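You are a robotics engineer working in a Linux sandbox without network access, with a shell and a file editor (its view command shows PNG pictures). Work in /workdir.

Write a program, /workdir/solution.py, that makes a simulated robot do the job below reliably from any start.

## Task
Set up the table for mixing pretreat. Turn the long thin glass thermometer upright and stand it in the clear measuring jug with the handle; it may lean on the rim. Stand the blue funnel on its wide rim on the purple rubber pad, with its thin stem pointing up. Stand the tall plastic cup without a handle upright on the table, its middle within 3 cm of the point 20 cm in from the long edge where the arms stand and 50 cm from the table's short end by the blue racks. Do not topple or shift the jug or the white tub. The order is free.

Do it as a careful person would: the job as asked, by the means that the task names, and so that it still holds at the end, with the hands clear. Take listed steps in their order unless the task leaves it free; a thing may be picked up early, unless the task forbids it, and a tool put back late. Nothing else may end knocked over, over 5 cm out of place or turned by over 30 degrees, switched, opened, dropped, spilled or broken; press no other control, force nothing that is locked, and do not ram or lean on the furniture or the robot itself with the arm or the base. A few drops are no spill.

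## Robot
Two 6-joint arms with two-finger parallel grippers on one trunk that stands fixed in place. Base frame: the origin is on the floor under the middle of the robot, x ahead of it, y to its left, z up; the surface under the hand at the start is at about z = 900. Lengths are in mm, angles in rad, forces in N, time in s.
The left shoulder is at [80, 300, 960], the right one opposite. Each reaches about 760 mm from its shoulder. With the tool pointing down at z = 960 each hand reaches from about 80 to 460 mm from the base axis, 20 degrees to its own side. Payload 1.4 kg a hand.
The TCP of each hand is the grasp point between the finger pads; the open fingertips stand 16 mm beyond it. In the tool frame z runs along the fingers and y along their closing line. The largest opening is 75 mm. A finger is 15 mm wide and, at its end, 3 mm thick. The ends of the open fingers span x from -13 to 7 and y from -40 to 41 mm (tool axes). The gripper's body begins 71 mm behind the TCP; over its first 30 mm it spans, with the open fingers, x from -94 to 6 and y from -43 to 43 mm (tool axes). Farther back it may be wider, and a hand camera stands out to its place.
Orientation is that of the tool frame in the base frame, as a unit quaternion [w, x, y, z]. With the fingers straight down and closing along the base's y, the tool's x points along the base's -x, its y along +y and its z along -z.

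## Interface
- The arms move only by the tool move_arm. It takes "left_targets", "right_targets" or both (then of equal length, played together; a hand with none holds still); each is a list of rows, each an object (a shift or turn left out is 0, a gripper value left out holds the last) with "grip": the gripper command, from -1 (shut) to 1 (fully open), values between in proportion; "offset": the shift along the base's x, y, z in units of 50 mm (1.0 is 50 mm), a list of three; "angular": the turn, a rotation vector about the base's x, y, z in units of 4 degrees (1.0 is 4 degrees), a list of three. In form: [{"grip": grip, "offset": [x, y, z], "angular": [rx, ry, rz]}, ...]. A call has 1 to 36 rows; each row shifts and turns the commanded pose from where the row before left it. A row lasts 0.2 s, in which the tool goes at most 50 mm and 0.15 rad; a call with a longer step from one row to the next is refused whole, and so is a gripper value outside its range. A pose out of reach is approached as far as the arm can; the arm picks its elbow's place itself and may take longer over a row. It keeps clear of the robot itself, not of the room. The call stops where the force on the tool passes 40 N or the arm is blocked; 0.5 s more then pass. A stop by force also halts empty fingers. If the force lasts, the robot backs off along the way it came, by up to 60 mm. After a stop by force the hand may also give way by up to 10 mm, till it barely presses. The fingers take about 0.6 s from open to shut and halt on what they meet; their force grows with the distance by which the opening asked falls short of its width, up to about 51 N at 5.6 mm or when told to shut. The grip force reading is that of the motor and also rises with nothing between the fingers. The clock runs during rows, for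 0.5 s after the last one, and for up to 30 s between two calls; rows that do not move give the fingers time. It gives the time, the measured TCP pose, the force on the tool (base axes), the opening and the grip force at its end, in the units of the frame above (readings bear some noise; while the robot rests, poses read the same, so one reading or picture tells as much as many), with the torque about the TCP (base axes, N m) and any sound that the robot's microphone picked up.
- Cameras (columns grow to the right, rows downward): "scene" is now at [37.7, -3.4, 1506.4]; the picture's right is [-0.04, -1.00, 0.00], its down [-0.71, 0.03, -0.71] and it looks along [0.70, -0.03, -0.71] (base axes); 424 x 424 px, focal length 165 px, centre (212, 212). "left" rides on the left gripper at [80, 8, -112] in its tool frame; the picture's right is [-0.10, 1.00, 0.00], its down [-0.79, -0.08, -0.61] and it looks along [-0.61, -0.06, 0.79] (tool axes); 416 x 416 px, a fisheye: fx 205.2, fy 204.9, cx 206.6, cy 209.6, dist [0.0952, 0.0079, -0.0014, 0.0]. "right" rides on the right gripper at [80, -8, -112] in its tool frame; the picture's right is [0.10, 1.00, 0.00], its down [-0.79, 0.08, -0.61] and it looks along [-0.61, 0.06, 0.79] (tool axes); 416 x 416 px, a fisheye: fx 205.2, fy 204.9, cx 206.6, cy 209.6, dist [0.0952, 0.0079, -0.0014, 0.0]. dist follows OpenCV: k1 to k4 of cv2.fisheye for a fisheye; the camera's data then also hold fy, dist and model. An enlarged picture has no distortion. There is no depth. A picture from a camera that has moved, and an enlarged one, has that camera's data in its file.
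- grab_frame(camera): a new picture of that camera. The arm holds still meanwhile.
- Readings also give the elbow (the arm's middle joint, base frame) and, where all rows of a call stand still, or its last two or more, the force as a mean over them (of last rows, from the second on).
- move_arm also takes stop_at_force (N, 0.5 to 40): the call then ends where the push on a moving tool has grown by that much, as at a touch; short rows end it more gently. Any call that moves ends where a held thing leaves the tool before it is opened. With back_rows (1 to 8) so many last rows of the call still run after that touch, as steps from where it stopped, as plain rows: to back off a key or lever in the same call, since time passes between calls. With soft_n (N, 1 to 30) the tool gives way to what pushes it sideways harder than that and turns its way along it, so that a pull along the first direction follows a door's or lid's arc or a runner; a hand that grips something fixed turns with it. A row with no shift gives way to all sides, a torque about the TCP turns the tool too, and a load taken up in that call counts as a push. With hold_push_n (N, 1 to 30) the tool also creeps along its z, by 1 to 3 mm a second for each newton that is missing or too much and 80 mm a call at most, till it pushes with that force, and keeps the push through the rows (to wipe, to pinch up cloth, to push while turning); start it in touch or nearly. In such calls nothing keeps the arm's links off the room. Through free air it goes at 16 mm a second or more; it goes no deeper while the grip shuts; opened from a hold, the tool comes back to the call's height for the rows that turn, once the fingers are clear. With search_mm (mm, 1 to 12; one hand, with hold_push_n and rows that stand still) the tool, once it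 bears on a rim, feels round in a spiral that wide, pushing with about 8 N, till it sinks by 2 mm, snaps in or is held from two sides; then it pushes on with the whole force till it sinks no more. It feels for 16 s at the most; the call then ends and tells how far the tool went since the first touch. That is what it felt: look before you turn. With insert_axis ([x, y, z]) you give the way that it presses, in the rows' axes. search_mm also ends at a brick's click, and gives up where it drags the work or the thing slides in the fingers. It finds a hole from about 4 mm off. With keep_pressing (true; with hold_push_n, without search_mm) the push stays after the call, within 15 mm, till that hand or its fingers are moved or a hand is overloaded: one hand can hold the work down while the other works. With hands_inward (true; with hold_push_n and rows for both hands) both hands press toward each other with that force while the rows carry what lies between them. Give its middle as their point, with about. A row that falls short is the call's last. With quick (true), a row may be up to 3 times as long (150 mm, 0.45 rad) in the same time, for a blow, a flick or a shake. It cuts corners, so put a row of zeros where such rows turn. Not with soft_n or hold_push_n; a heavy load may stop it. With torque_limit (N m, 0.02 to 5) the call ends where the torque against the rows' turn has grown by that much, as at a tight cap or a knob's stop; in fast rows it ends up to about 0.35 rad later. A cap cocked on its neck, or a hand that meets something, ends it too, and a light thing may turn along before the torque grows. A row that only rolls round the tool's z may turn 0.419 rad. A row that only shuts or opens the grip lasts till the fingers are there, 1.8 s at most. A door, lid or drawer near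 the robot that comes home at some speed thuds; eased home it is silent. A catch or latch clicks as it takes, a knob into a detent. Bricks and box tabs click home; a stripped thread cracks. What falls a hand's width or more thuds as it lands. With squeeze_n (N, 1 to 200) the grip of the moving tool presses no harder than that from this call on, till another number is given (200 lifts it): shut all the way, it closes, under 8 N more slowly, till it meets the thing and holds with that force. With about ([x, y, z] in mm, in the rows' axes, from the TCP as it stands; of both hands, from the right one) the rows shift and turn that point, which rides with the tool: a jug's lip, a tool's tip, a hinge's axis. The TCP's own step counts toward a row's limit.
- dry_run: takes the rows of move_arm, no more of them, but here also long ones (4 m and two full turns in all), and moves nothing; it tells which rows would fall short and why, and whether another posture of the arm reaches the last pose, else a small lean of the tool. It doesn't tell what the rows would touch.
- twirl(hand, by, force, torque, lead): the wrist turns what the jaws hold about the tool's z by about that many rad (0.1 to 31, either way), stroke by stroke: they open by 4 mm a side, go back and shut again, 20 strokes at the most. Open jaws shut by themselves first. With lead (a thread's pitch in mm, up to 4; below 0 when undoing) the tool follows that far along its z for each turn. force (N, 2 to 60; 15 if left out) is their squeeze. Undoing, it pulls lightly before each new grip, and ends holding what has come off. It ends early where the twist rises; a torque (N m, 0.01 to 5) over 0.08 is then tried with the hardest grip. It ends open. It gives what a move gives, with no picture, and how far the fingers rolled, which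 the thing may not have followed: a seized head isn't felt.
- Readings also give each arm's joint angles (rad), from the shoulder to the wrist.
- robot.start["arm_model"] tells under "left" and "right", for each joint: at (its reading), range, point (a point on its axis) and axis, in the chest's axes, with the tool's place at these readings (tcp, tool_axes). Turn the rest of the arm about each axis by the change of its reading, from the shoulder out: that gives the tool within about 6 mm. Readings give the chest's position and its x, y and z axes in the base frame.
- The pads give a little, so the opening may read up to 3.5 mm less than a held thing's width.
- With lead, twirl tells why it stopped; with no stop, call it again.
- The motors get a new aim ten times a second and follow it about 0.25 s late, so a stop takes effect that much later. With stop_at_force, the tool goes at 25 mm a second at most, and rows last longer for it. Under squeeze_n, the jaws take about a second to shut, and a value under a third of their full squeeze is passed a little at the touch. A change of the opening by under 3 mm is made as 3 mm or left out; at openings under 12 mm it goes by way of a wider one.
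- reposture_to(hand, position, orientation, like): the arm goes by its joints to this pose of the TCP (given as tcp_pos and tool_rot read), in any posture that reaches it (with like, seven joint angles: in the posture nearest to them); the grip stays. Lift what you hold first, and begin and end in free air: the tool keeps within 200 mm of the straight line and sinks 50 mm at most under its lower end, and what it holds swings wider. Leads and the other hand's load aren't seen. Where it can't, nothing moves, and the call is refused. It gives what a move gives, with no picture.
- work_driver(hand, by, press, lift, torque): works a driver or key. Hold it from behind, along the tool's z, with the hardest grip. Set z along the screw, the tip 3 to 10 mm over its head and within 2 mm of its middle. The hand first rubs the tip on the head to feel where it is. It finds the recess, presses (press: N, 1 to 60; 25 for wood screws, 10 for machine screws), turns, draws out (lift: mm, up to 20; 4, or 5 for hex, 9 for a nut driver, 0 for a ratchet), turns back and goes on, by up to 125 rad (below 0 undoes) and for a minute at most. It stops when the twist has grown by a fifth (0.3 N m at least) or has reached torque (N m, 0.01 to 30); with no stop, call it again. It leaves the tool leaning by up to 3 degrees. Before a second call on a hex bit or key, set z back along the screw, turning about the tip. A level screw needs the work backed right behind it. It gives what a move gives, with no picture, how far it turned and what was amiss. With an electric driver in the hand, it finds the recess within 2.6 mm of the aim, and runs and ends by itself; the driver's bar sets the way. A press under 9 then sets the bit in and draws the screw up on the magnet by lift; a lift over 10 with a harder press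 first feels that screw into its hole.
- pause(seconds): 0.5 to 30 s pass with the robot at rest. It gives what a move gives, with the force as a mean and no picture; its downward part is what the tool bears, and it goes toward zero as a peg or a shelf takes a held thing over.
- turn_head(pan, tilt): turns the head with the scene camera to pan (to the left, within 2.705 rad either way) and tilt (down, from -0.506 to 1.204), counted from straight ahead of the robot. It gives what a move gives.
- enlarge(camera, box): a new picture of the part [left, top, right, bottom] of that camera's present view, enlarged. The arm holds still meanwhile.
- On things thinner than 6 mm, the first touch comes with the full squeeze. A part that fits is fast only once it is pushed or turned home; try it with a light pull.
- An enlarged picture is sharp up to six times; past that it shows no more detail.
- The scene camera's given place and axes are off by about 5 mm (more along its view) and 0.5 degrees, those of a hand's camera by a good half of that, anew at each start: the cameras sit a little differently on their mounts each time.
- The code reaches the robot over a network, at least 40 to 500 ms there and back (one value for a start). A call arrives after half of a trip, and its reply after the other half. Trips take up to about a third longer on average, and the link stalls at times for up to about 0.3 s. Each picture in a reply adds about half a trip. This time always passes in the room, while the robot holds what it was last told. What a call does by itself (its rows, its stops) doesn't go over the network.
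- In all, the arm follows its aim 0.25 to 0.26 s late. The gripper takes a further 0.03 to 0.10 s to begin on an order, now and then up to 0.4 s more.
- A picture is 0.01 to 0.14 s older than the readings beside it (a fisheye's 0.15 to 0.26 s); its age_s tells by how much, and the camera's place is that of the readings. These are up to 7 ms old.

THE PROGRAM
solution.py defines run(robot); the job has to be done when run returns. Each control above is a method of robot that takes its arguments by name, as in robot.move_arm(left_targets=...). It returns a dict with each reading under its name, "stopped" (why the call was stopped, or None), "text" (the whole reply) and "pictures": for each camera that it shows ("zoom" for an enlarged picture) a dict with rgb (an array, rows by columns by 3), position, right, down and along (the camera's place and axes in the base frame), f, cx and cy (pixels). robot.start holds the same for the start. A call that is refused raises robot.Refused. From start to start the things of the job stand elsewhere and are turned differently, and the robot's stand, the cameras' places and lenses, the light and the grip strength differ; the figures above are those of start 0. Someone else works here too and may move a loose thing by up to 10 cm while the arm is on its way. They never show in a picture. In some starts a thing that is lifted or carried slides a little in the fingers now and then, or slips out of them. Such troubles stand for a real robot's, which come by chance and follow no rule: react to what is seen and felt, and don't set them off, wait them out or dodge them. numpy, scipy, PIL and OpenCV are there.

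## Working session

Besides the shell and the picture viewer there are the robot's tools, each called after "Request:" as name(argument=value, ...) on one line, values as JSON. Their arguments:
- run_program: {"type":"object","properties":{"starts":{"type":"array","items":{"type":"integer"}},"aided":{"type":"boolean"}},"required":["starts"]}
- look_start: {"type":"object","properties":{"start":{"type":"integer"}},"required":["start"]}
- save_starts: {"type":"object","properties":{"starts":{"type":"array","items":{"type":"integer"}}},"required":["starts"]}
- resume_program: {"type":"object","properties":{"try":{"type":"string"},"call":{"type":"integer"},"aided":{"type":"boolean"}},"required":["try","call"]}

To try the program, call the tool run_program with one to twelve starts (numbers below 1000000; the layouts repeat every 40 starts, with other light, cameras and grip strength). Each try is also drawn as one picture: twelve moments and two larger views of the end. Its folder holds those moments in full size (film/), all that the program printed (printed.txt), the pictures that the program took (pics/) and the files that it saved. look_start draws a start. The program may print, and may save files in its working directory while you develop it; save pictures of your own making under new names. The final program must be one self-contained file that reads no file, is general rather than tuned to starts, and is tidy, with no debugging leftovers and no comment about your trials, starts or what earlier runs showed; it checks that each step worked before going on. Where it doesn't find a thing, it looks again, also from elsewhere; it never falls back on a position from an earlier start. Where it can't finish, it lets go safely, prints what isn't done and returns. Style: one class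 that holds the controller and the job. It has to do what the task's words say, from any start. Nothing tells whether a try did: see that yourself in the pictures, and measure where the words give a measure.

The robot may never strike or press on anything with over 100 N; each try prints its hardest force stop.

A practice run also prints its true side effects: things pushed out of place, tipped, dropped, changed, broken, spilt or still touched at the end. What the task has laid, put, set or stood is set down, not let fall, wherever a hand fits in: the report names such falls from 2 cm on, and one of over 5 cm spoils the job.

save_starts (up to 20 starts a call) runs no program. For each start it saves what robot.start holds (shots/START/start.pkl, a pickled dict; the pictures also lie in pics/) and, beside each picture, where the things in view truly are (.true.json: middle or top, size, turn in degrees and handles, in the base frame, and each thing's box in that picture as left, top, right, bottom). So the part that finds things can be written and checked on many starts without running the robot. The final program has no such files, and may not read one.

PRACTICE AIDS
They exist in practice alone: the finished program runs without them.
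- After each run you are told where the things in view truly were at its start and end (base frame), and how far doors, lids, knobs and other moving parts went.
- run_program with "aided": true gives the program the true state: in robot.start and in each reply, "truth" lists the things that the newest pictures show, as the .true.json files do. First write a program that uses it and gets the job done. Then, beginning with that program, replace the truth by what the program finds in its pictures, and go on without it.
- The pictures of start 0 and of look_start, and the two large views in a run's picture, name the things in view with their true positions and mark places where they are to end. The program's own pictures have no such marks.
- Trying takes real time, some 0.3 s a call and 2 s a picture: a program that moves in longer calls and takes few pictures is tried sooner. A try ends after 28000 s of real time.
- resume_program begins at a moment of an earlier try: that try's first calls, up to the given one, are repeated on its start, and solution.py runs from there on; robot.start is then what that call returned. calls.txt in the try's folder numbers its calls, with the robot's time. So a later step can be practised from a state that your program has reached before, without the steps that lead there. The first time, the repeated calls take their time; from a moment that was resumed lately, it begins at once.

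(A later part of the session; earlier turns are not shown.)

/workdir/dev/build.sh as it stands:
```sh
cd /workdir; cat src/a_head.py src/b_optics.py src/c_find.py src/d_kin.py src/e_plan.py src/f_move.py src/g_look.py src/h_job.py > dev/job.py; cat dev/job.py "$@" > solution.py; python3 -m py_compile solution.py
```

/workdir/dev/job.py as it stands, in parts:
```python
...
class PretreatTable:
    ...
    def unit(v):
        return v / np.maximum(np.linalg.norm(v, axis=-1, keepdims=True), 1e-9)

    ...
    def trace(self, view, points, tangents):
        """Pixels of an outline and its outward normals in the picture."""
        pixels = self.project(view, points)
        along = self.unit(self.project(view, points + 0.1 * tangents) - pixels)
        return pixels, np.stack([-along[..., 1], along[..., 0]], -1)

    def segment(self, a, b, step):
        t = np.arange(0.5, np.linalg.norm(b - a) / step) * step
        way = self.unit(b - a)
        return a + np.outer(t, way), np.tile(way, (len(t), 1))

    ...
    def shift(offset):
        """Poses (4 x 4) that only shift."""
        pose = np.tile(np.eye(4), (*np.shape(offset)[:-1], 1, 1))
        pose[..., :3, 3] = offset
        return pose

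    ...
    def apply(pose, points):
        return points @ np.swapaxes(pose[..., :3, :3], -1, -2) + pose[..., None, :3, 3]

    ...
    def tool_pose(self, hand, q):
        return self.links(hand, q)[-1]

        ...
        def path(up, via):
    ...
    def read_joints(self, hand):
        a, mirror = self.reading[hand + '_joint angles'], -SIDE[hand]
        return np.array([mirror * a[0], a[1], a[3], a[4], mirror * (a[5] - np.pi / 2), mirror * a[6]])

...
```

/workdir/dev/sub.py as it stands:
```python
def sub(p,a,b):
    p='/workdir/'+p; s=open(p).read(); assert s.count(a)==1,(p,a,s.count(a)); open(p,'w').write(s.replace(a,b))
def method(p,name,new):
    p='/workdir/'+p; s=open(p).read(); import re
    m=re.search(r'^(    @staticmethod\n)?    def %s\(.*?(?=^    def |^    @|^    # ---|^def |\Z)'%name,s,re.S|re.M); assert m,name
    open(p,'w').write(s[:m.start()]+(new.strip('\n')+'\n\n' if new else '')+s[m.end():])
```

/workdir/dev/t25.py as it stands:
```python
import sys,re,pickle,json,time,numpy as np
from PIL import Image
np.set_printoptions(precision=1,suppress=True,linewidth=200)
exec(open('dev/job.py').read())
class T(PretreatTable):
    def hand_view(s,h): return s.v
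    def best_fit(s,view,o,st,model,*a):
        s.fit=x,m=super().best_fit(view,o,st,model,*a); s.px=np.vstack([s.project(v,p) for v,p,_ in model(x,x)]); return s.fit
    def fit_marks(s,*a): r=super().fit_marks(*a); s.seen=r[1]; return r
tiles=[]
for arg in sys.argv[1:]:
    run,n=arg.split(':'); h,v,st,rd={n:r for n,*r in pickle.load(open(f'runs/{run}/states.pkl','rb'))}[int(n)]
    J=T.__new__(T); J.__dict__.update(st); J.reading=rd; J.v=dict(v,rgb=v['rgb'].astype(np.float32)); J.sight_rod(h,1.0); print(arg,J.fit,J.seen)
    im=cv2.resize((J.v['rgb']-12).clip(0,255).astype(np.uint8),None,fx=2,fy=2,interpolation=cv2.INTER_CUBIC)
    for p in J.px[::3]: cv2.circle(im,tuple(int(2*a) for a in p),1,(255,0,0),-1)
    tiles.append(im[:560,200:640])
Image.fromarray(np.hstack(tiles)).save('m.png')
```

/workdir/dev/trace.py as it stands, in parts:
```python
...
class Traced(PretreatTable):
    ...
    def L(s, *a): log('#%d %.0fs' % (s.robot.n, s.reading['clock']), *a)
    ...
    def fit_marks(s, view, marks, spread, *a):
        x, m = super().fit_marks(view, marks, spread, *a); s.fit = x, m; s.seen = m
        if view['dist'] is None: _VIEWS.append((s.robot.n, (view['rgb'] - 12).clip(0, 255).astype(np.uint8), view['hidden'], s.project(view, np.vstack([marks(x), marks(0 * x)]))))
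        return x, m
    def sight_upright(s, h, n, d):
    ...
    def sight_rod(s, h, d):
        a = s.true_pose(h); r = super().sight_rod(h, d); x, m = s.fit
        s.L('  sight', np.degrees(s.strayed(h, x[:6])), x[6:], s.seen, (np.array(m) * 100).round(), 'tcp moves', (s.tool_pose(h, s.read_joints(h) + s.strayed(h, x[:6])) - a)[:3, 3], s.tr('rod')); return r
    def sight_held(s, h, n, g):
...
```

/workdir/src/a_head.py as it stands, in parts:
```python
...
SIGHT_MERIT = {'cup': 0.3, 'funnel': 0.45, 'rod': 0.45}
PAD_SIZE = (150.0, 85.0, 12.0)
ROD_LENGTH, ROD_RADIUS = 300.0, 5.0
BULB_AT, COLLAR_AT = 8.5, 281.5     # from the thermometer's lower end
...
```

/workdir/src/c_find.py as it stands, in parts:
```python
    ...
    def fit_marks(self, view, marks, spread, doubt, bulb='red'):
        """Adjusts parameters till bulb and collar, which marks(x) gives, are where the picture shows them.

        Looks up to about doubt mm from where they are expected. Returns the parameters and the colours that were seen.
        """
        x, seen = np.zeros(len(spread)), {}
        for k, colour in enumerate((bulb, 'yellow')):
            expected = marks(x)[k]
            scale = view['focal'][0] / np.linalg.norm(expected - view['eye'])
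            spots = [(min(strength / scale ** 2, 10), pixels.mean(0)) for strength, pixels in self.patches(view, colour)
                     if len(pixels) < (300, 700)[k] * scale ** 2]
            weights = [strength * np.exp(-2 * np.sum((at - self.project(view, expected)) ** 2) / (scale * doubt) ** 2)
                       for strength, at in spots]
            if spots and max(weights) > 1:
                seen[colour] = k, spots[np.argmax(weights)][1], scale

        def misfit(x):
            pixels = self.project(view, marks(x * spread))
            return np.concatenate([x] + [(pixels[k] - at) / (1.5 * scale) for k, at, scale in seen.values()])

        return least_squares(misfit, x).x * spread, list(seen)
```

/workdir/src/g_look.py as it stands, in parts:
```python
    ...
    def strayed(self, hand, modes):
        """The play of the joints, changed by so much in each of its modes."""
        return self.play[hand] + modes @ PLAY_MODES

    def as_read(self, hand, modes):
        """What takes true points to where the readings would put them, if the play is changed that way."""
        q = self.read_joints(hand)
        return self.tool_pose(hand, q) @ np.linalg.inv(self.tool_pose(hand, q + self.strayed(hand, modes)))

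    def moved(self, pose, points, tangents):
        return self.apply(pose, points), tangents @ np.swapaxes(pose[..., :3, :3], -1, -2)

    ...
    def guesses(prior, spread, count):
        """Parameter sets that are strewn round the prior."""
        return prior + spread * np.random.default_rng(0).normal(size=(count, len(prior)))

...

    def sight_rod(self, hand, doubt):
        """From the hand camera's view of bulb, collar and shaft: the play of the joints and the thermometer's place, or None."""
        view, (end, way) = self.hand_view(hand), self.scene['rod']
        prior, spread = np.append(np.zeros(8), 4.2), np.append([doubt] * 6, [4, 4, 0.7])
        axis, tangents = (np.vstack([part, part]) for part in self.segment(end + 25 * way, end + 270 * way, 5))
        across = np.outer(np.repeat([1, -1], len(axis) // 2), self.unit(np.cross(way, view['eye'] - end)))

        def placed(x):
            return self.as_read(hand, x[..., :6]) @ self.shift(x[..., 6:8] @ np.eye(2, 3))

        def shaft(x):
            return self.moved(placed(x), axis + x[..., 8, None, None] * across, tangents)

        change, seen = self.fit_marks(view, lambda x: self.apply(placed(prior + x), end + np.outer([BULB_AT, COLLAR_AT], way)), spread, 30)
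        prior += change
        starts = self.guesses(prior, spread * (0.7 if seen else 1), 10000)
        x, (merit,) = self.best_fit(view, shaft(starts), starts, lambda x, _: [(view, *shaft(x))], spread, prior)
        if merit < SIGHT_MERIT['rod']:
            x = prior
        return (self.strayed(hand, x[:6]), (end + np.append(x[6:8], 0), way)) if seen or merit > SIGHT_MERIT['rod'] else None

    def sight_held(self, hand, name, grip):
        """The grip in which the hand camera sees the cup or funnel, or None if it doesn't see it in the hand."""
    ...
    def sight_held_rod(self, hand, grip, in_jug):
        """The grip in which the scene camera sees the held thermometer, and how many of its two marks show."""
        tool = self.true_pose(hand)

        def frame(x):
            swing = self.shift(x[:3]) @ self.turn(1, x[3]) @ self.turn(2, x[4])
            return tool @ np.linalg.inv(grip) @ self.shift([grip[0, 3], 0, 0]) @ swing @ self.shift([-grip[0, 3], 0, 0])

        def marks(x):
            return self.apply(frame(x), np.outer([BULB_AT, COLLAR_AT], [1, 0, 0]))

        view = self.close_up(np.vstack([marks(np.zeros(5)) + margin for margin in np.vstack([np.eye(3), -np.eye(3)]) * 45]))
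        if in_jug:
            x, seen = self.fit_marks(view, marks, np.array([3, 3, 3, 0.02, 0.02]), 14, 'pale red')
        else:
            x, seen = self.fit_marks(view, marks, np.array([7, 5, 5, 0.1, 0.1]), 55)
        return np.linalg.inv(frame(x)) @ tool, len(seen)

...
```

View /workdir/m.png

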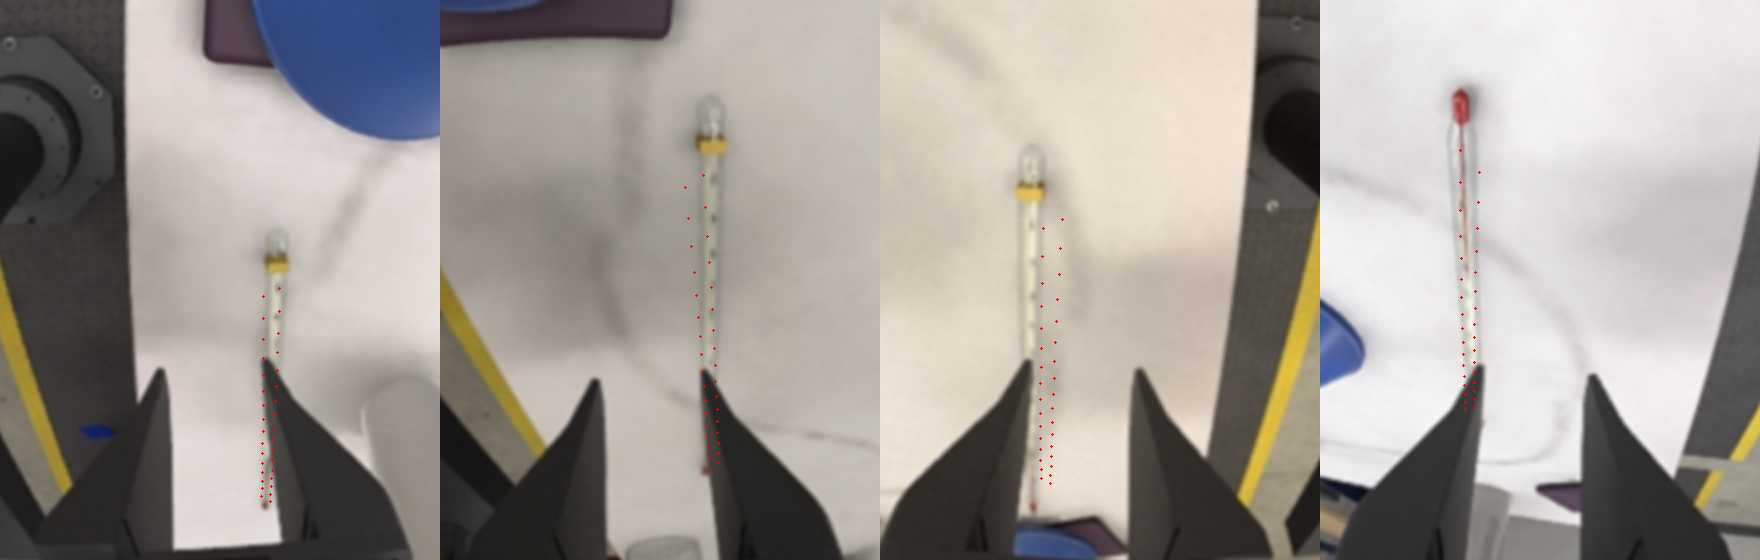

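```bash
cd /workdir && cat > /tmp/e3.py <<'EOF'
import sys; sys.path.insert(0,'dev')
from sub import *
sub('src/c_find.py','''Looks up to about doubt mm from where they are expected. Returns the parameters and the colours that were seen.''',
'''Looks up to about doubt mm from where they are expected. Returns the parameters, the independent ways in which
        they may still be off (one standard deviation in each row), and the colours that were seen.''')
sub('src/c_find.py','''        return least_squares(misfit, x).x * spread, list(seen)''','''        fit = least_squares(misfit, x)
        return fit.x * spread, np.linalg.cholesky(np.linalg.inv(fit.jac.T @ fit.jac)).T * spread, list(seen)''')
method('src/g_look.py','sight_rod','''
    def sight_rod(self, hand, doubt):
        """From the hand camera's view of bulb, collar and shaft: the play of the joints and the thermometer's place, or None."""
        view, (end, way) = self.hand_view(hand), self.scene['rod']
        axis, tangents = (np.vstack([part, part]) for part in self.segment(end + 25 * way, end + 270 * way, 5))
        across = np.outer(np.repeat([1, -1], len(axis) // 2), self.unit(np.cross(way, view['eye'] - end)))

        def placed(x):
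            return self.as_read(hand, x[..., :6]) @ self.shift(x[..., 6:8] @ np.eye(2, 3))

        def shaft(u):
            x = by_marks + u @ leeway
            return self.moved(placed(x), axis + (SHAFT_RADIUS + x[..., 8, None, None]) * across, tangents)

        by_marks, leeway, seen = self.fit_marks(view, lambda x: self.apply(placed(x), end + np.outer([BULB_AT, COLLAR_AT], way)),
                                                np.append([doubt] * 6, [4, 4, 0.7]), 30)
        prior, spread = np.zeros(9), np.ones(9)
        starts = self.guesses(prior, spread, 4000)
        u, (merit,) = self.best_fit(view, shaft(starts), starts, lambda u, _: [(view, *shaft(u))], spread, prior)
        x = by_marks + u @ leeway * (merit > SIGHT_MERIT['rod'])
        return (self.strayed(hand, x[:6]), (end + np.append(x[6:8], 0), way)) if seen or merit > SIGHT_MERIT['rod'] else None
''')
sub('src/a_head.py','ROD_LENGTH, ROD_RADIUS = 300.0, 5.0','ROD_LENGTH, ROD_RADIUS, SHAFT_RADIUS = 300.0, 5.0, 4.2')
sub('src/g_look.py','x, seen = self.fit_marks(view, marks, np.array([3, 3, 3','x, _, seen = self.fit_marks(view, marks, np.array([3, 3, 3')
sub('src/g_look.py','x, seen = self.fit_marks(view, marks, np.array([7, 5, 5','x, _, seen = self.fit_marks(view, marks, np.array([7, 5, 5')
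sub('dev/trace.py','x, m = super().fit_marks(view, marks, spread, *a)','x, lee, m = super().fit_marks(view, marks, spread, *a)')
sub('dev/trace.py','''marks(0 * x)]))))
        return x, m''','''marks(0 * x)]))))
        return x, lee, m''')
sub('dev/trace.py','''s.L('  sight', np.degrees(s.strayed(h, x[:6])), x[6:], s.seen, (np.array(m) * 100).round(), 'tcp moves', (s.tool_pose(h, s.read_joints(h) + s.strayed(h, x[:6]))''','''p = s.play[h] if r is None else r[0]; s.L('  sight', np.degrees(p), 'NONE' if r is None else (r[1][0] - s.scene['rod'][0])[:2], s.seen, (np.array(m) * 100).round(), 'tcp moves', (s.tool_pose(h, s.read_joints(h) + p)''')
sub('dev/t25.py','s.seen=r[1]','s.seen=r[2]')
EOF
python3 /tmp/e3.py; sh dev/build.sh dev/trace.py; export OMP_NUM_THREADS=1 OPENBLAS_NUM_THREADS=1
python3 dev/t24.py 017_start3 017_start6 017_start7 017_start8 > /tmp/a.txt 2>&1 & python3 dev/t24.py 017_start9 017_start10 017_start11 017_start12 > /tmp/b.txt 2>&1; wait; cat /tmp/a.txt /tmp/b.txt | grep " r [lr] " | sed 's/ \+/ /g; s/\[ /[/g; s/ \]/]/g' | awk '{print $1,$2,$11,$12,$13,$14,$16}' | tr '\n' ';'; python3 dev/t25.py 017_start7:72 017_start11:33 017_start9:37 017_start6:14 | cut -c1-150
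```

```text
3 35 err [1.8 0.8] [71] 71.;3 38 err [3.9 3.9] [72] 71.6;6 14 err [-8.9 0.3] [75] 74.9;6 17 err [65.1 12.3] [1] 0.6;6 50 err [-8.5 2.7] [76] 56.7;6 52 err [-5.3 2.3] [80] 48.3;6 69 err [-8.1 2.9] [77] 70.;6 73 err [-5.4 2.5] [82] 82.7;6 86 err [-8.7 2.7] [77] 58.8;6 89 err [-4.1 -0.5] [79] 48.8;6 98 err [-8.5 3.] [78] 72.;6 102 err [-15.3 7.9] [27] 40.2;6 135 err [-5.9 0.3] [75] 74.7;6 138 err [-4.8 -1.] [70] 69.5;7 72 err [2.3 1.3] [72] 76.2;7 74 err [3.8 1.] [62] 57.5;7 92 err [4.8 2.2] [66] 65.6;7 94 err [0.7 3.2] [59] 58.4;8 36 err [-4. 4.1] [55] 55.;8 38 err [-7. -10.7] [54] 54.5;9 37 err [2.2 4.6] [50] 21.2;9 39 err [4.8 3.5] [61] 60.9;9 63 err [2.5 4.7] [65] 65.5;9 65 err [2. 3.4] [63] 63.3;9 83 err [1.5 4.8] [71] 71.1;9 85 err [1.4 3.9] [67] 68.3;10 69 err [0. 5.7] [63] 61.9;10 73 err [-1.3 6.9] [67] 66.1;10 95 err [1.6 2.8] [65] 65.3;10 97 err [1. 4.] [61] 59.6;11 33 err [0.1 3.2] [65] 64.5;11 35 err [0.9 2.4] [65] 64.5;11 78 err [4. -0.8] [71] 71.2;11 80 err [4.5 0.5] [65] 65.4;12 35 err [-1.6 -1.3] [63] 63.7;12 37 err [2.5 -0.8] [73] 73.5;12 63 err [-3.9 -4.9] [58] 54.;12 65 err [26.3 -27.8] [61] 58.1;12 76 err [-3.7 -6.2] [55] 55.9;12 78 err [-4.1 -1.9] [60] 60.3;017_start7:72 (array([ 0. , -0. , -0. , -0.1,  0.1, -0.3,  0.4,  0.1, -0.1]), [np.float64(0.7245193718906084)]) ['yellow']
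017_start11:33 (array([ 0.1, -0.1, -0. , -0.3,  0. , -0.5,  0.7, -0. ,  0.1]), [np.float64(0.6455428387292731)]) ['yellow']
017_start9:37 (array([-0. , -0. ,  0. , -0. ,  0.1, -0.2, -0.7,  0.2,  0. ]), [np.float64(0.5043151714798071)]) ['yellow']
017_start6:14 (array([ 0.3,  0.6,  0.5,  0.2,  0.1,  0. ,  0.1, -0. ,  2. ]), [np.float64(0.7507854908346226)]) ['red']
```

View /workdir/m.png

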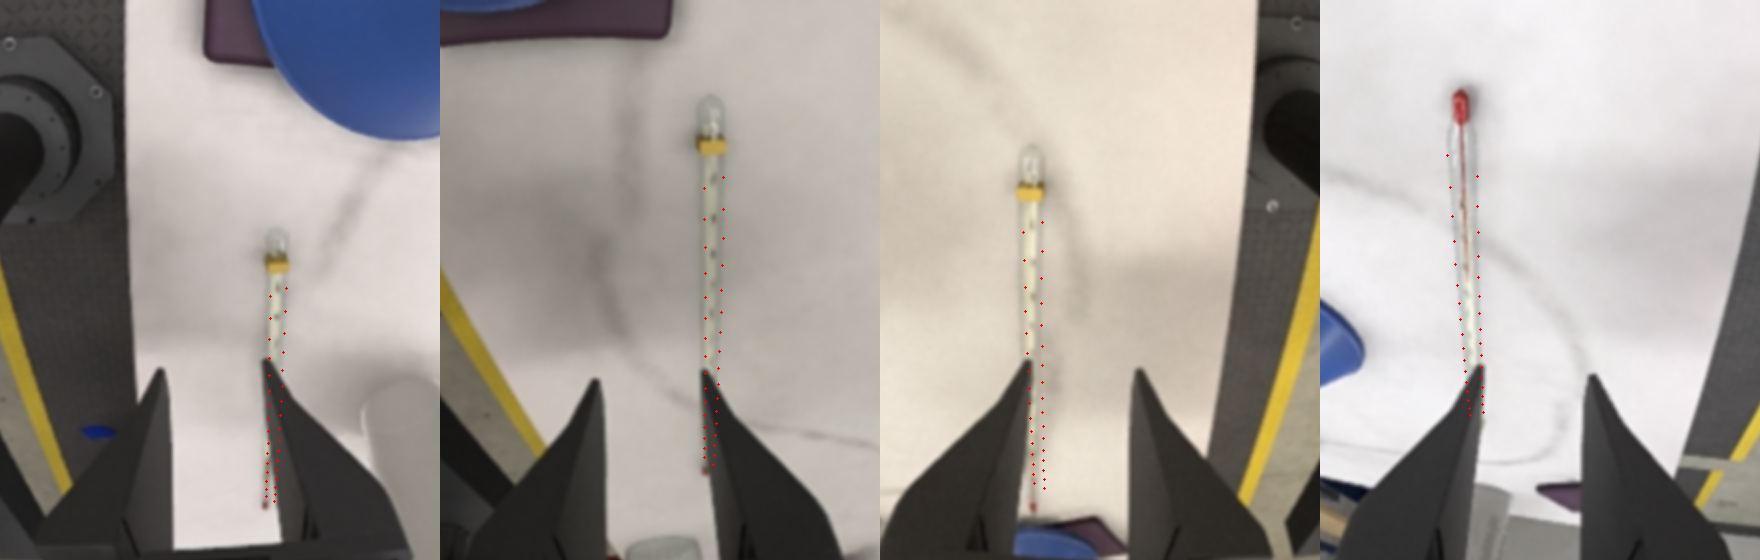

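```bash
cd /workdir && sed -i 's/im\[:560,200:640\]/im/' dev/t25.py && python3 dev/t25.py 017_start6:98 017_start6:102 | cut -c1-170; grep "^#\(9[0-9]\|10[0-9]\|11[0-9]\) " runs/017_start6/log.txt | sed 's/ \+/ /g' | cut -c1-200
```

```text
017_start6:98 (array([-0.3,  0.2,  0.2, -0. , -0.2, -0.1, -0.2,  0.1,  1.6]), [np.float64(0.7755300891204955)]) ['yellow']
017_start6:102 (array([-0.1,  0.2,  0.1,  0.3, -0.2, -0.6,  1.2, -0.6,  0.2]), [np.float64(0.30185736355614895)]) ['red', 'yellow']
#94 178s SURVEY {'pad': [510, 263, 912, 88, 47, 0], 'jug': [569, -392, 900], 'tub': [987, 212, 900], 'rod': [472, -180, 905, 27, 96, 0], 'funnel': [513, 274, 912], 'cup': [686, 335, 900]} ['funnel']
#94 178s MAKE rod left cost 7.5 tilt 49 [240. 1.7 11.8] to [ 732.5 -183.9 905. -0.9 0.5 0. ]
#98 191s sight [ 0.1 0.3 0.5 2.8 -1.2 -3.1] [ 0.8 -1. 4.1] ['yellow'] [72.] tcp moves [-12.2 8.7 -8.4] TRUE [522.0, -39.0, 906.0] y75.0 t0 z[900.0, 911.0]
#101 196s settle [526.7 55.1 956.8] err [-10.2 2.6 3.4] calls 3
#102 196s sight [ 0.2 0.4 0.6 2.6 -2.4 -6.7] [-3.3 4.1 2.7] ['red', 'yellow'] [40.2] tcp moves [-0.5 4.3 -2.8] TRUE [522.0, -39.0, 906.0] y75.0 t0 z[900.0, 911.0]
#105 199s settle [529.4 55.3 930.8] err [0.5 0.9 5.9] calls 3
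#107 203s touch True [529.4 55.3 916.8] err [-1.6 0.3 -1.8] calls 2
#108 203s sight [ 0.1 0.3 0.5 3.1 -1.8 -3.4] [ 5.4 -0.9 5.4] ['yellow'] [79.2] tcp moves [-1.8 -1.9 0. ] TRUE [522.0, -39.0, 906.0] y75.0 t0 z[900.0, 911.0]
#109 207s shut w 9.9 26.1
#110 209s settle [524.2 59.9 946.8] err [-0.8 -1.1 1.6] calls 1
#112 214s settle [526.9 -67.1 926.8] err [0.6 0.3 0.8] calls 1
#114 218s touch True [526.9 -67.1 916.8] err [ 4.9 -3.9 -0.8] calls 2
#116 222s settle [528.1 -58.5 958.4] err [ 0.7 0.6 -5.8] calls 1
```

View /workdir/m.png

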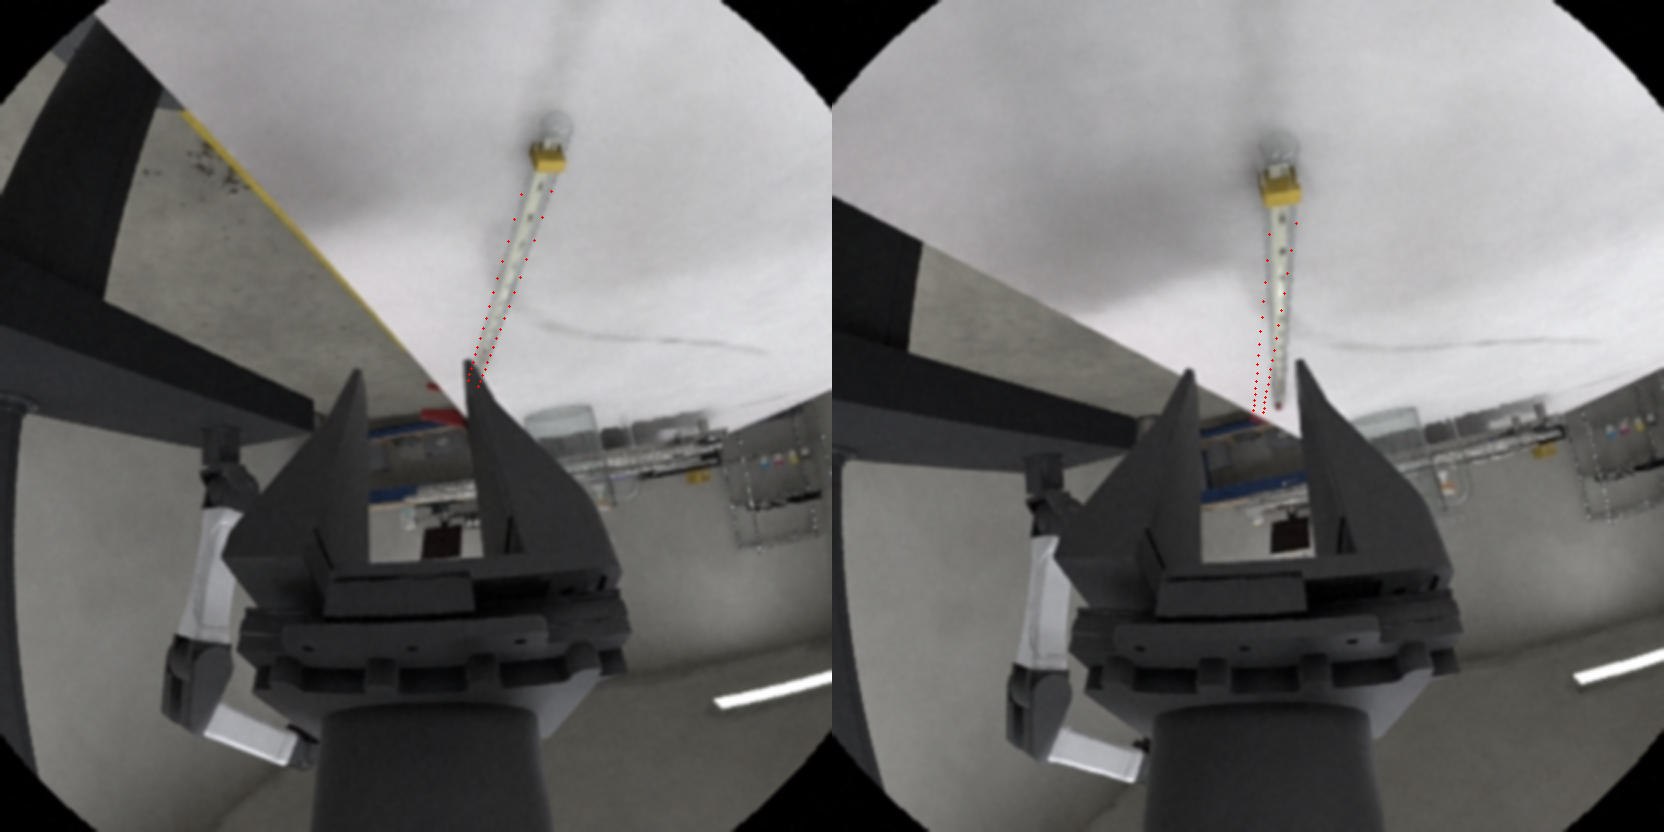

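```bash
cd /workdir && wc -l src/*.py && cat src/a_head.py src/b_optics.py
```

```text
   81 src/a_head.py
  169 src/b_optics.py
  207 src/c_find.py
  189 src/d_kin.py
  209 src/e_plan.py
  124 src/f_move.py
  205 src/g_look.py
  233 src/h_job.py
 1417 total
"""Sets the table for mixing pretreat: thermometer into the jug, funnel onto the pad, cup onto its spot.

Lengths are in mm and angles in radians unless a name or comment says degrees.
"""
import itertools

import cv2
import numpy as np
from scipy.optimize import least_squares
from scipy.spatial.transform import Rotation

UP = np.array([0.0, 0.0, 1.0])
TABLE_Z = 900.0
TABLE_DEPTH = 766.0
WORK_LENGTH = 1000.0            # of free table, from the short end to the sleeve press
PRESS_TOP = 1045.0
SPOT_IN, SPOT_ALONG = 200.0, 500.0

# Turned things as (radius, height) from the foot up.
PROFILE = {
    'cup': [(35.0, 0.0), (47.0, 136.0), (48.7, 138.5)],
    'funnel': [(57.5, 0.0), (57.5, 4.0), (8.0, 70.0), (5.6, 125.0)],
    'jug': [(50.0, 0.0), (60.0, 145.0)],
    'tub': [(31.0, 0.0), (43.0, 98.0), (47.0, 98.1), (47.0, 108.0)],
}
MIN_MERIT = {'cup': 0.6, 'jug': 0.58, 'tub': 0.45}
SIGHT_MERIT = {'cup': 0.3, 'funnel': 0.45, 'rod': 0.45}
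PAD_SIZE = (150.0, 85.0, 12.0)
ROD_LENGTH, ROD_RADIUS, SHAFT_RADIUS = 300.0, 5.0, 4.2
BULB_AT, COLLAR_AT = 8.5, 281.5     # from the thermometer's lower end

SIDE = {'left': 1.0, 'right': -1.0}
JOINT_LOW = np.array([-2.0, -1.51, 0.29, -1.51, -1.51, -2.035])
JOINT_HIGH = np.array([2.0, 2.035, 2.95, 1.51, 1.51, 2.035])
JOINT_RESERVE = np.array([0.1, 0.1, 0.12, 0.16, 0.16, 0.2])  # that a plan should leave to the limits
JOINT_FRICTION = np.array([0.001, 0.013, 0.010, 0.009, 0.0015, 0.001])
# The independent ways in which the true joint angles stray from their readings, one standard deviation each.
PLAY_MODES = np.radians([[0.5, 0, 0, 0, 0, 0], [0, 2.5, -3.3, 2.8, 0, 0], [0, 0.45, 0.2, 0, 0, 0],
                         [0, 0, 0, 1.1, 0, 0], [0.35, 0, 0, 0, 1.8, 0], [0, 0, 0, 0, 0, 3.5]])
WRIST_TO_TCP = np.array([44.0, 0.0, 166.3])
HOME = np.array([1.22, -0.30, 1.20, 1.00, 0.0, 0.0])         # hand high and out to the side
FOLDED = [(-0.45, 1.55, 1.45), (-0.55, 1.35, 1.45)]          # shoulder, elbow and wrist on the way there
MAX_OPENING = 75.0

# The hand as balls (x, y, z, radius) in the tool frame; a finger's y counts from its inner face.
FINGER_BALLS = np.array([(0, 1, 9, 7), (-4, 3, -8, 11), (-12, 6, -27, 18), (-14, 10, -52, 20), (-55, 8, -55, 24)], float)
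HAND_BALLS = np.array([(-44, 0, -95, 50), (-44, 0, -135, 40), (-44, 0, -166, 42), (-88, 0, -166, 36),
                       (45, 0, -120, 20), (80, 0, -112, 18)], float)
ARM_RADIUS = 40.0

OPENING = {'cup': 28.0, 'funnel': 50.0, 'rod': 36.0}
SQUEEZE = {'cup': 25.0, 'funnel': 20.0, 'rod': 22.0}
CARRY_LIFT = 30.0
ROD_LEAN, ROD_OFF_MIDDLE = np.radians(8.0), 28.0
OVER_JUG = 185.0                # of the thermometer's lower end, from the jug's floor
STOPOVER_COST = 6.0
MAX_TRANSFERS = 8               # of one thing

TASKS = {'cup': 'the cup does not stand on its spot', 'funnel': 'the funnel does not stand on the pad',
         'rod': 'the thermometer does not stand in the jug'}


class PretreatTable:
    """Looks at the table, plans one transfer, makes it, and looks again till all three things stand right."""

    class Trouble(Exception):
        """A step didn't work out."""

    def __init__(self, robot):
        self.robot = robot
        self.reading = robot.start
        self.aim = {hand: self.read_pose(hand) for hand in SIDE}    # the commanded poses
        self.play = {hand: np.zeros(6) for hand in SIDE}            # true joint angles less their readings
        self.head_error = np.zeros(6)
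        self.lens = self.corner = self.inward = None
        self.scene = {}
        self.grips, self.grip_costs = {}, {}
        for name, grips in (('cup', self.cup_grips()), ('funnel', self.funnel_grips()), ('rod', self.rod_grips())):
            self.grips[name], self.grip_costs[name] = (np.array(column) for column in zip(*grips))
        self.mistrust = {(name, hand): np.zeros(len(grips)) for name, grips in self.grips.items() for hand in SIDE}

    # ------------------------------------------------------------------ optics

    @staticmethod
    def unit(v):
        return v / np.maximum(np.linalg.norm(v, axis=-1, keepdims=True), 1e-9)

    @staticmethod
    def heading(angle):
        return np.stack([np.cos(angle), np.sin(angle), np.zeros_like(angle)], -1)

    @staticmethod
    def as_view(shot):
        """A picture with its camera; the colours are smoothed, and raised so that their logarithm is tame."""
        rgb = np.asarray(shot['rgb'], np.float32)
        return {'eye': np.array(shot['position'], float),
                'axes': np.array([shot['right'], shot['down'], shot['along']], float),
                'focal': np.array([shot['f'], shot.get('fy', shot['f'])], float),
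                'centre': np.array([shot['cx'], shot['cy']], float),
                'dist': shot['dist'] if shot.get('model') == 'fisheye' else None,
                'rgb': cv2.GaussianBlur(rgb + 12, (0, 0), 0.8),
                'hidden': np.zeros(rgb.shape[:2], bool)}

    @staticmethod
    def displaced(view, change):
        """The view with its camera shifted by change[:3] and turned by change[3:6] degrees."""
        turn = Rotation.from_rotvec(change[3:6], degrees=True).as_matrix()
        return dict(view, eye=view['eye'] + change[:3], axes=view['axes'] @ turn.T)

    @staticmethod
    def project(view, points):
        d = (np.asarray(points, float) - view['eye']) @ view['axes'].T
        if view['dist'] is None:
            return view['centre'] + view['focal'] * d[..., :2] / np.maximum(d[..., 2:], 1.0)
        r = np.maximum(np.linalg.norm(d[..., :2], axis=-1, keepdims=True), 1e-9)
        angle = np.arctan2(r, d[..., 2:])
        bent = angle * np.polyval([*view['dist'][::-1], 1.0], angle ** 2)
        return view['centre'] + view['focal'] * d[..., :2] * bent / r

    def ray(self, view, pixels):
        xy = (np.asarray(pixels, float) - view['centre']) / view['focal']
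        depth = np.ones_like(xy[..., :1])
        if view['dist'] is not None:
            angle = bent = np.maximum(np.linalg.norm(xy, axis=-1, keepdims=True), 1e-9)
            for _ in range(8):
                angle = bent / np.polyval([*view['dist'][::-1], 1.0], angle ** 2)
            xy, depth = xy * np.sin(angle) / bent, np.cos(angle)
        return self.unit(np.concatenate([xy, depth], -1) @ view['axes'])

    def cast(self, view, pixels, height):
        """Where the pixels' rays come down to that height."""
        d = self.ray(view, pixels)
        return view['eye'] + d * (height - view['eye'][2]) / np.minimum(d[..., 2:], -1e-3)

    @staticmethod
    def sample(image, pixels):
        """The image's values at a two-dimensional array of pixels."""
        grid = np.clip(pixels - 0.5, -9, 9999).astype(np.float32)
        return cv2.remap(image, grid[..., 0], grid[..., 1], cv2.INTER_LINEAR, borderMode=cv2.BORDER_REPLICATE)

    @staticmethod
    def in_sight(view, pixels):
        size = np.array(view['hidden'].shape[::-1])
        at = np.clip(pixels, 0, size - 1).astype(int)
        return ((pixels > 3) & (pixels < size - 3)).all(-1) & ~view['hidden'][at[..., 1], at[..., 0]]

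    def trace(self, view, points, tangents):
        """Pixels of an outline and its outward normals in the picture."""
        pixels = self.project(view, points)
        along = self.unit(self.project(view, points + 0.1 * tangents) - pixels)
        return pixels, np.stack([-along[..., 1], along[..., 0]], -1)

    def segment(self, a, b, step):
        t = np.arange(0.5, np.linalg.norm(b - a) / step) * step
        way = self.unit(b - a)
        return a + np.outer(t, way), np.tile(way, (len(t), 1))

    def outline(self, name, foot, eye, step):
        """Points and tangents of the outline of an upright turned thing, and of its top rim."""
        profile = np.array(PROFILE[name])
        offset = eye - foot
        far, bearing = np.hypot(*offset[:2]), np.arctan2(offset[1], offset[0])
        rises = np.diff(np.vstack([[0, 0], profile, [0, profile[-1, 1]]]), axis=0)
        points, tangents = [], []
        for k, (r, z) in enumerate(profile):
            a = np.linspace(0, 2 * np.pi, max(8, int(2 * np.pi * r / step)), endpoint=False)
            below, above = (dz * (far * np.cos(a - bearing) - r) > dr * (offset[2] - z) for dr, dz in rises[k:k + 2])
            convex = rises[k, 0] * rises[k + 1, 1] > rises[k, 1] * rises[k + 1, 0]
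            shown = ((below != above) & convex) | (k == len(profile) - 1 and r > 10)
            points.append(r * self.heading(a[shown]) + z * UP)
            tangents.append(self.heading(a[shown] + np.pi / 2) * np.where(above & ~below, -1, 1)[shown, None]
                            * (-1 if k == len(profile) - 1 and offset[2] < z else 1))
        for (r, z), (dr, dz) in zip(profile[:-1], rises[1:-1]):
            cosine = (r + dr / dz * (offset[2] - z)) / far
            for side in (1, -1) if abs(cosine) < 1 and dz > step else ():
                out = self.heading(bearing + side * np.arccos(cosine))
                p, t = self.segment(r * out + z * UP, (r + dr) * out + (z + dz) * UP, step)
                points.append(p)
                tangents.append(side * t)
        return foot + np.vstack(points), np.vstack(tangents)

    def support(self, view, points, tangents, blur):
        """How well each of many outlines runs along edges of the picture (up to 1)."""
        pixels, normals = self.trace(view, points, tangents)
        light = np.log(cv2.GaussianBlur(view['rgb'].mean(-1), (0, 0), blur))
        slope = self.sample(np.dstack(np.gradient(light)[::-1]), pixels)
        aligned, total = (slope * normals).sum(-1) ** 2, (slope ** 2).sum(-1)
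        seen = self.in_sight(view, pixels)
        merit = ((2 * aligned - total) / (total + (0.007 / blur) ** 2) * seen).sum(1)
        return merit / np.maximum(seen.sum(1), 0.75 * seen.sum(1).max() + 1)

    def nearest_edges(self, view, pixels, normals, width):
        """For each pixel, how far along its normal the likeliest edge lies, and how well it shows (0 to 1)."""
        steps = np.arange(-np.ceil(2 * width) - 1, np.ceil(2 * width) + 1.1, 0.5)
        line = pixels[:, None] + steps[:, None] * normals[:, None]
        sideways = 1.2 * (normals[:, None, ::-1] * [-1, 1])
        tone = sum(self.sample(view['rgb'], line + k * sideways) for k in (-1, 0, 1))
        tone /= tone.mean(1, keepdims=True) + 1
        slope = np.sqrt(((tone[:, 3:-1] - tone[:, 1:-3]) ** 2).mean(-1))
        left, mid, right, steps = slope[:, :-2], slope[:, 1:-1], slope[:, 2:], steps[3:-3]
        merit = ((mid >= left) & (mid > right)) * mid ** 2 / (mid ** 2 + 0.03 ** 2) * np.exp(-0.5 * (steps / width) ** 2)
        best = np.arange(len(merit)), merit.argmax(1)
        between = (left - right)[best] / np.minimum((left - 2 * mid + right)[best], -1e-9)
        return steps[best[1]] + 0.25 * np.clip(between, -2, 2), merit[best] * self.in_sight(view, pixels)

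    def fit_edges(self, model, start, spread, widths, prior=None):
        """Adjusts parameters till the outlines that model(x, x_held) lists as (view, points, tangents) lie on edges.

        Returns the parameters and, for each outline, how well it is borne out (0 to 1).
        """
        x, spread = np.array(start, float), np.array(spread, float)
        prior = x.copy() if prior is None else prior
        for width in widths:
            parts = model(x, x)
            traces = [self.trace(*part) for part in parts]
            found = [self.nearest_edges(part[0], *trace, width) for part, trace in zip(parts, traces)]
            gap, merit = (np.concatenate(column) for column in zip(*found))
            pixels, normals = (np.vstack(column) for column in zip(*traces))
            jacobian = np.array([
                ((np.vstack([self.project(v, p) for v, p, _ in model(x + nudge, x)]) - pixels) * normals).sum(1)
                for nudge in np.diag(0.01 * spread)]).T / (0.01 * spread)
            step = np.zeros(len(x))
            for _ in range(3):
                weight = merit / (1 + ((gap - jacobian @ step) / (0.7 * width)) ** 2) / (0.5 * (width + 1) ** 2)
                step = np.linalg.solve(jacobian.T @ (jacobian * weight[:, None]) + np.diag(spread ** -2),
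                                       jacobian.T @ (weight * gap) + (prior - x) / spread ** 2)
            x += step
        seen = [max(self.in_sight(part[0], trace[0]).sum(), 12) for part, trace in zip(parts, traces)]
        return x, [merit.sum() / count for (_, merit), count in zip(found, seen)]

    def stitch(self, tiles):
        """One view from enlargements of the same picture, with their exposures matched."""
        focal = tiles[0]['focal']
        corners = np.array([(np.array(c) - t['centre']) * focal / t['focal']
                            for t in tiles for c in ((0, 0), t['hidden'].shape[::-1])])
        centre, size = -corners.min(0), tuple(int(n) for n in np.ptp(corners, axis=0))
        total, weights = np.zeros((*size[::-1], 3), np.float32), np.zeros((*size[::-1], 1), np.float32)
        for tile in tiles:
            scale = focal / tile['focal']
            warp = np.c_[np.diag(scale), centre - scale * tile['centre'] + (scale - 1) / 2]
            tone = cv2.warpAffine(np.log(tile['rgb']), warp, size, borderMode=cv2.BORDER_REPLICATE)
            cover = cv2.dilate(cv2.warpAffine(np.ones(tile['hidden'].shape, np.uint8), warp, size), np.ones((5, 5)))
            weight = np.minimum(cv2.distanceTransform(cover, cv2.DIST_L1, 3), 200)[..., None] ** 2
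            shared = (weights * weight)[..., 0] > 0
            if shared.any():
                tone += np.median(total[shared] / weights[shared] - tone[shared], axis=0)
            total += tone * weight
            weights += weight
        return dict(tiles[0], centre=centre, rgb=np.exp(total / np.maximum(weights, 1e-6)), hidden=weights[..., 0] < 5)
```

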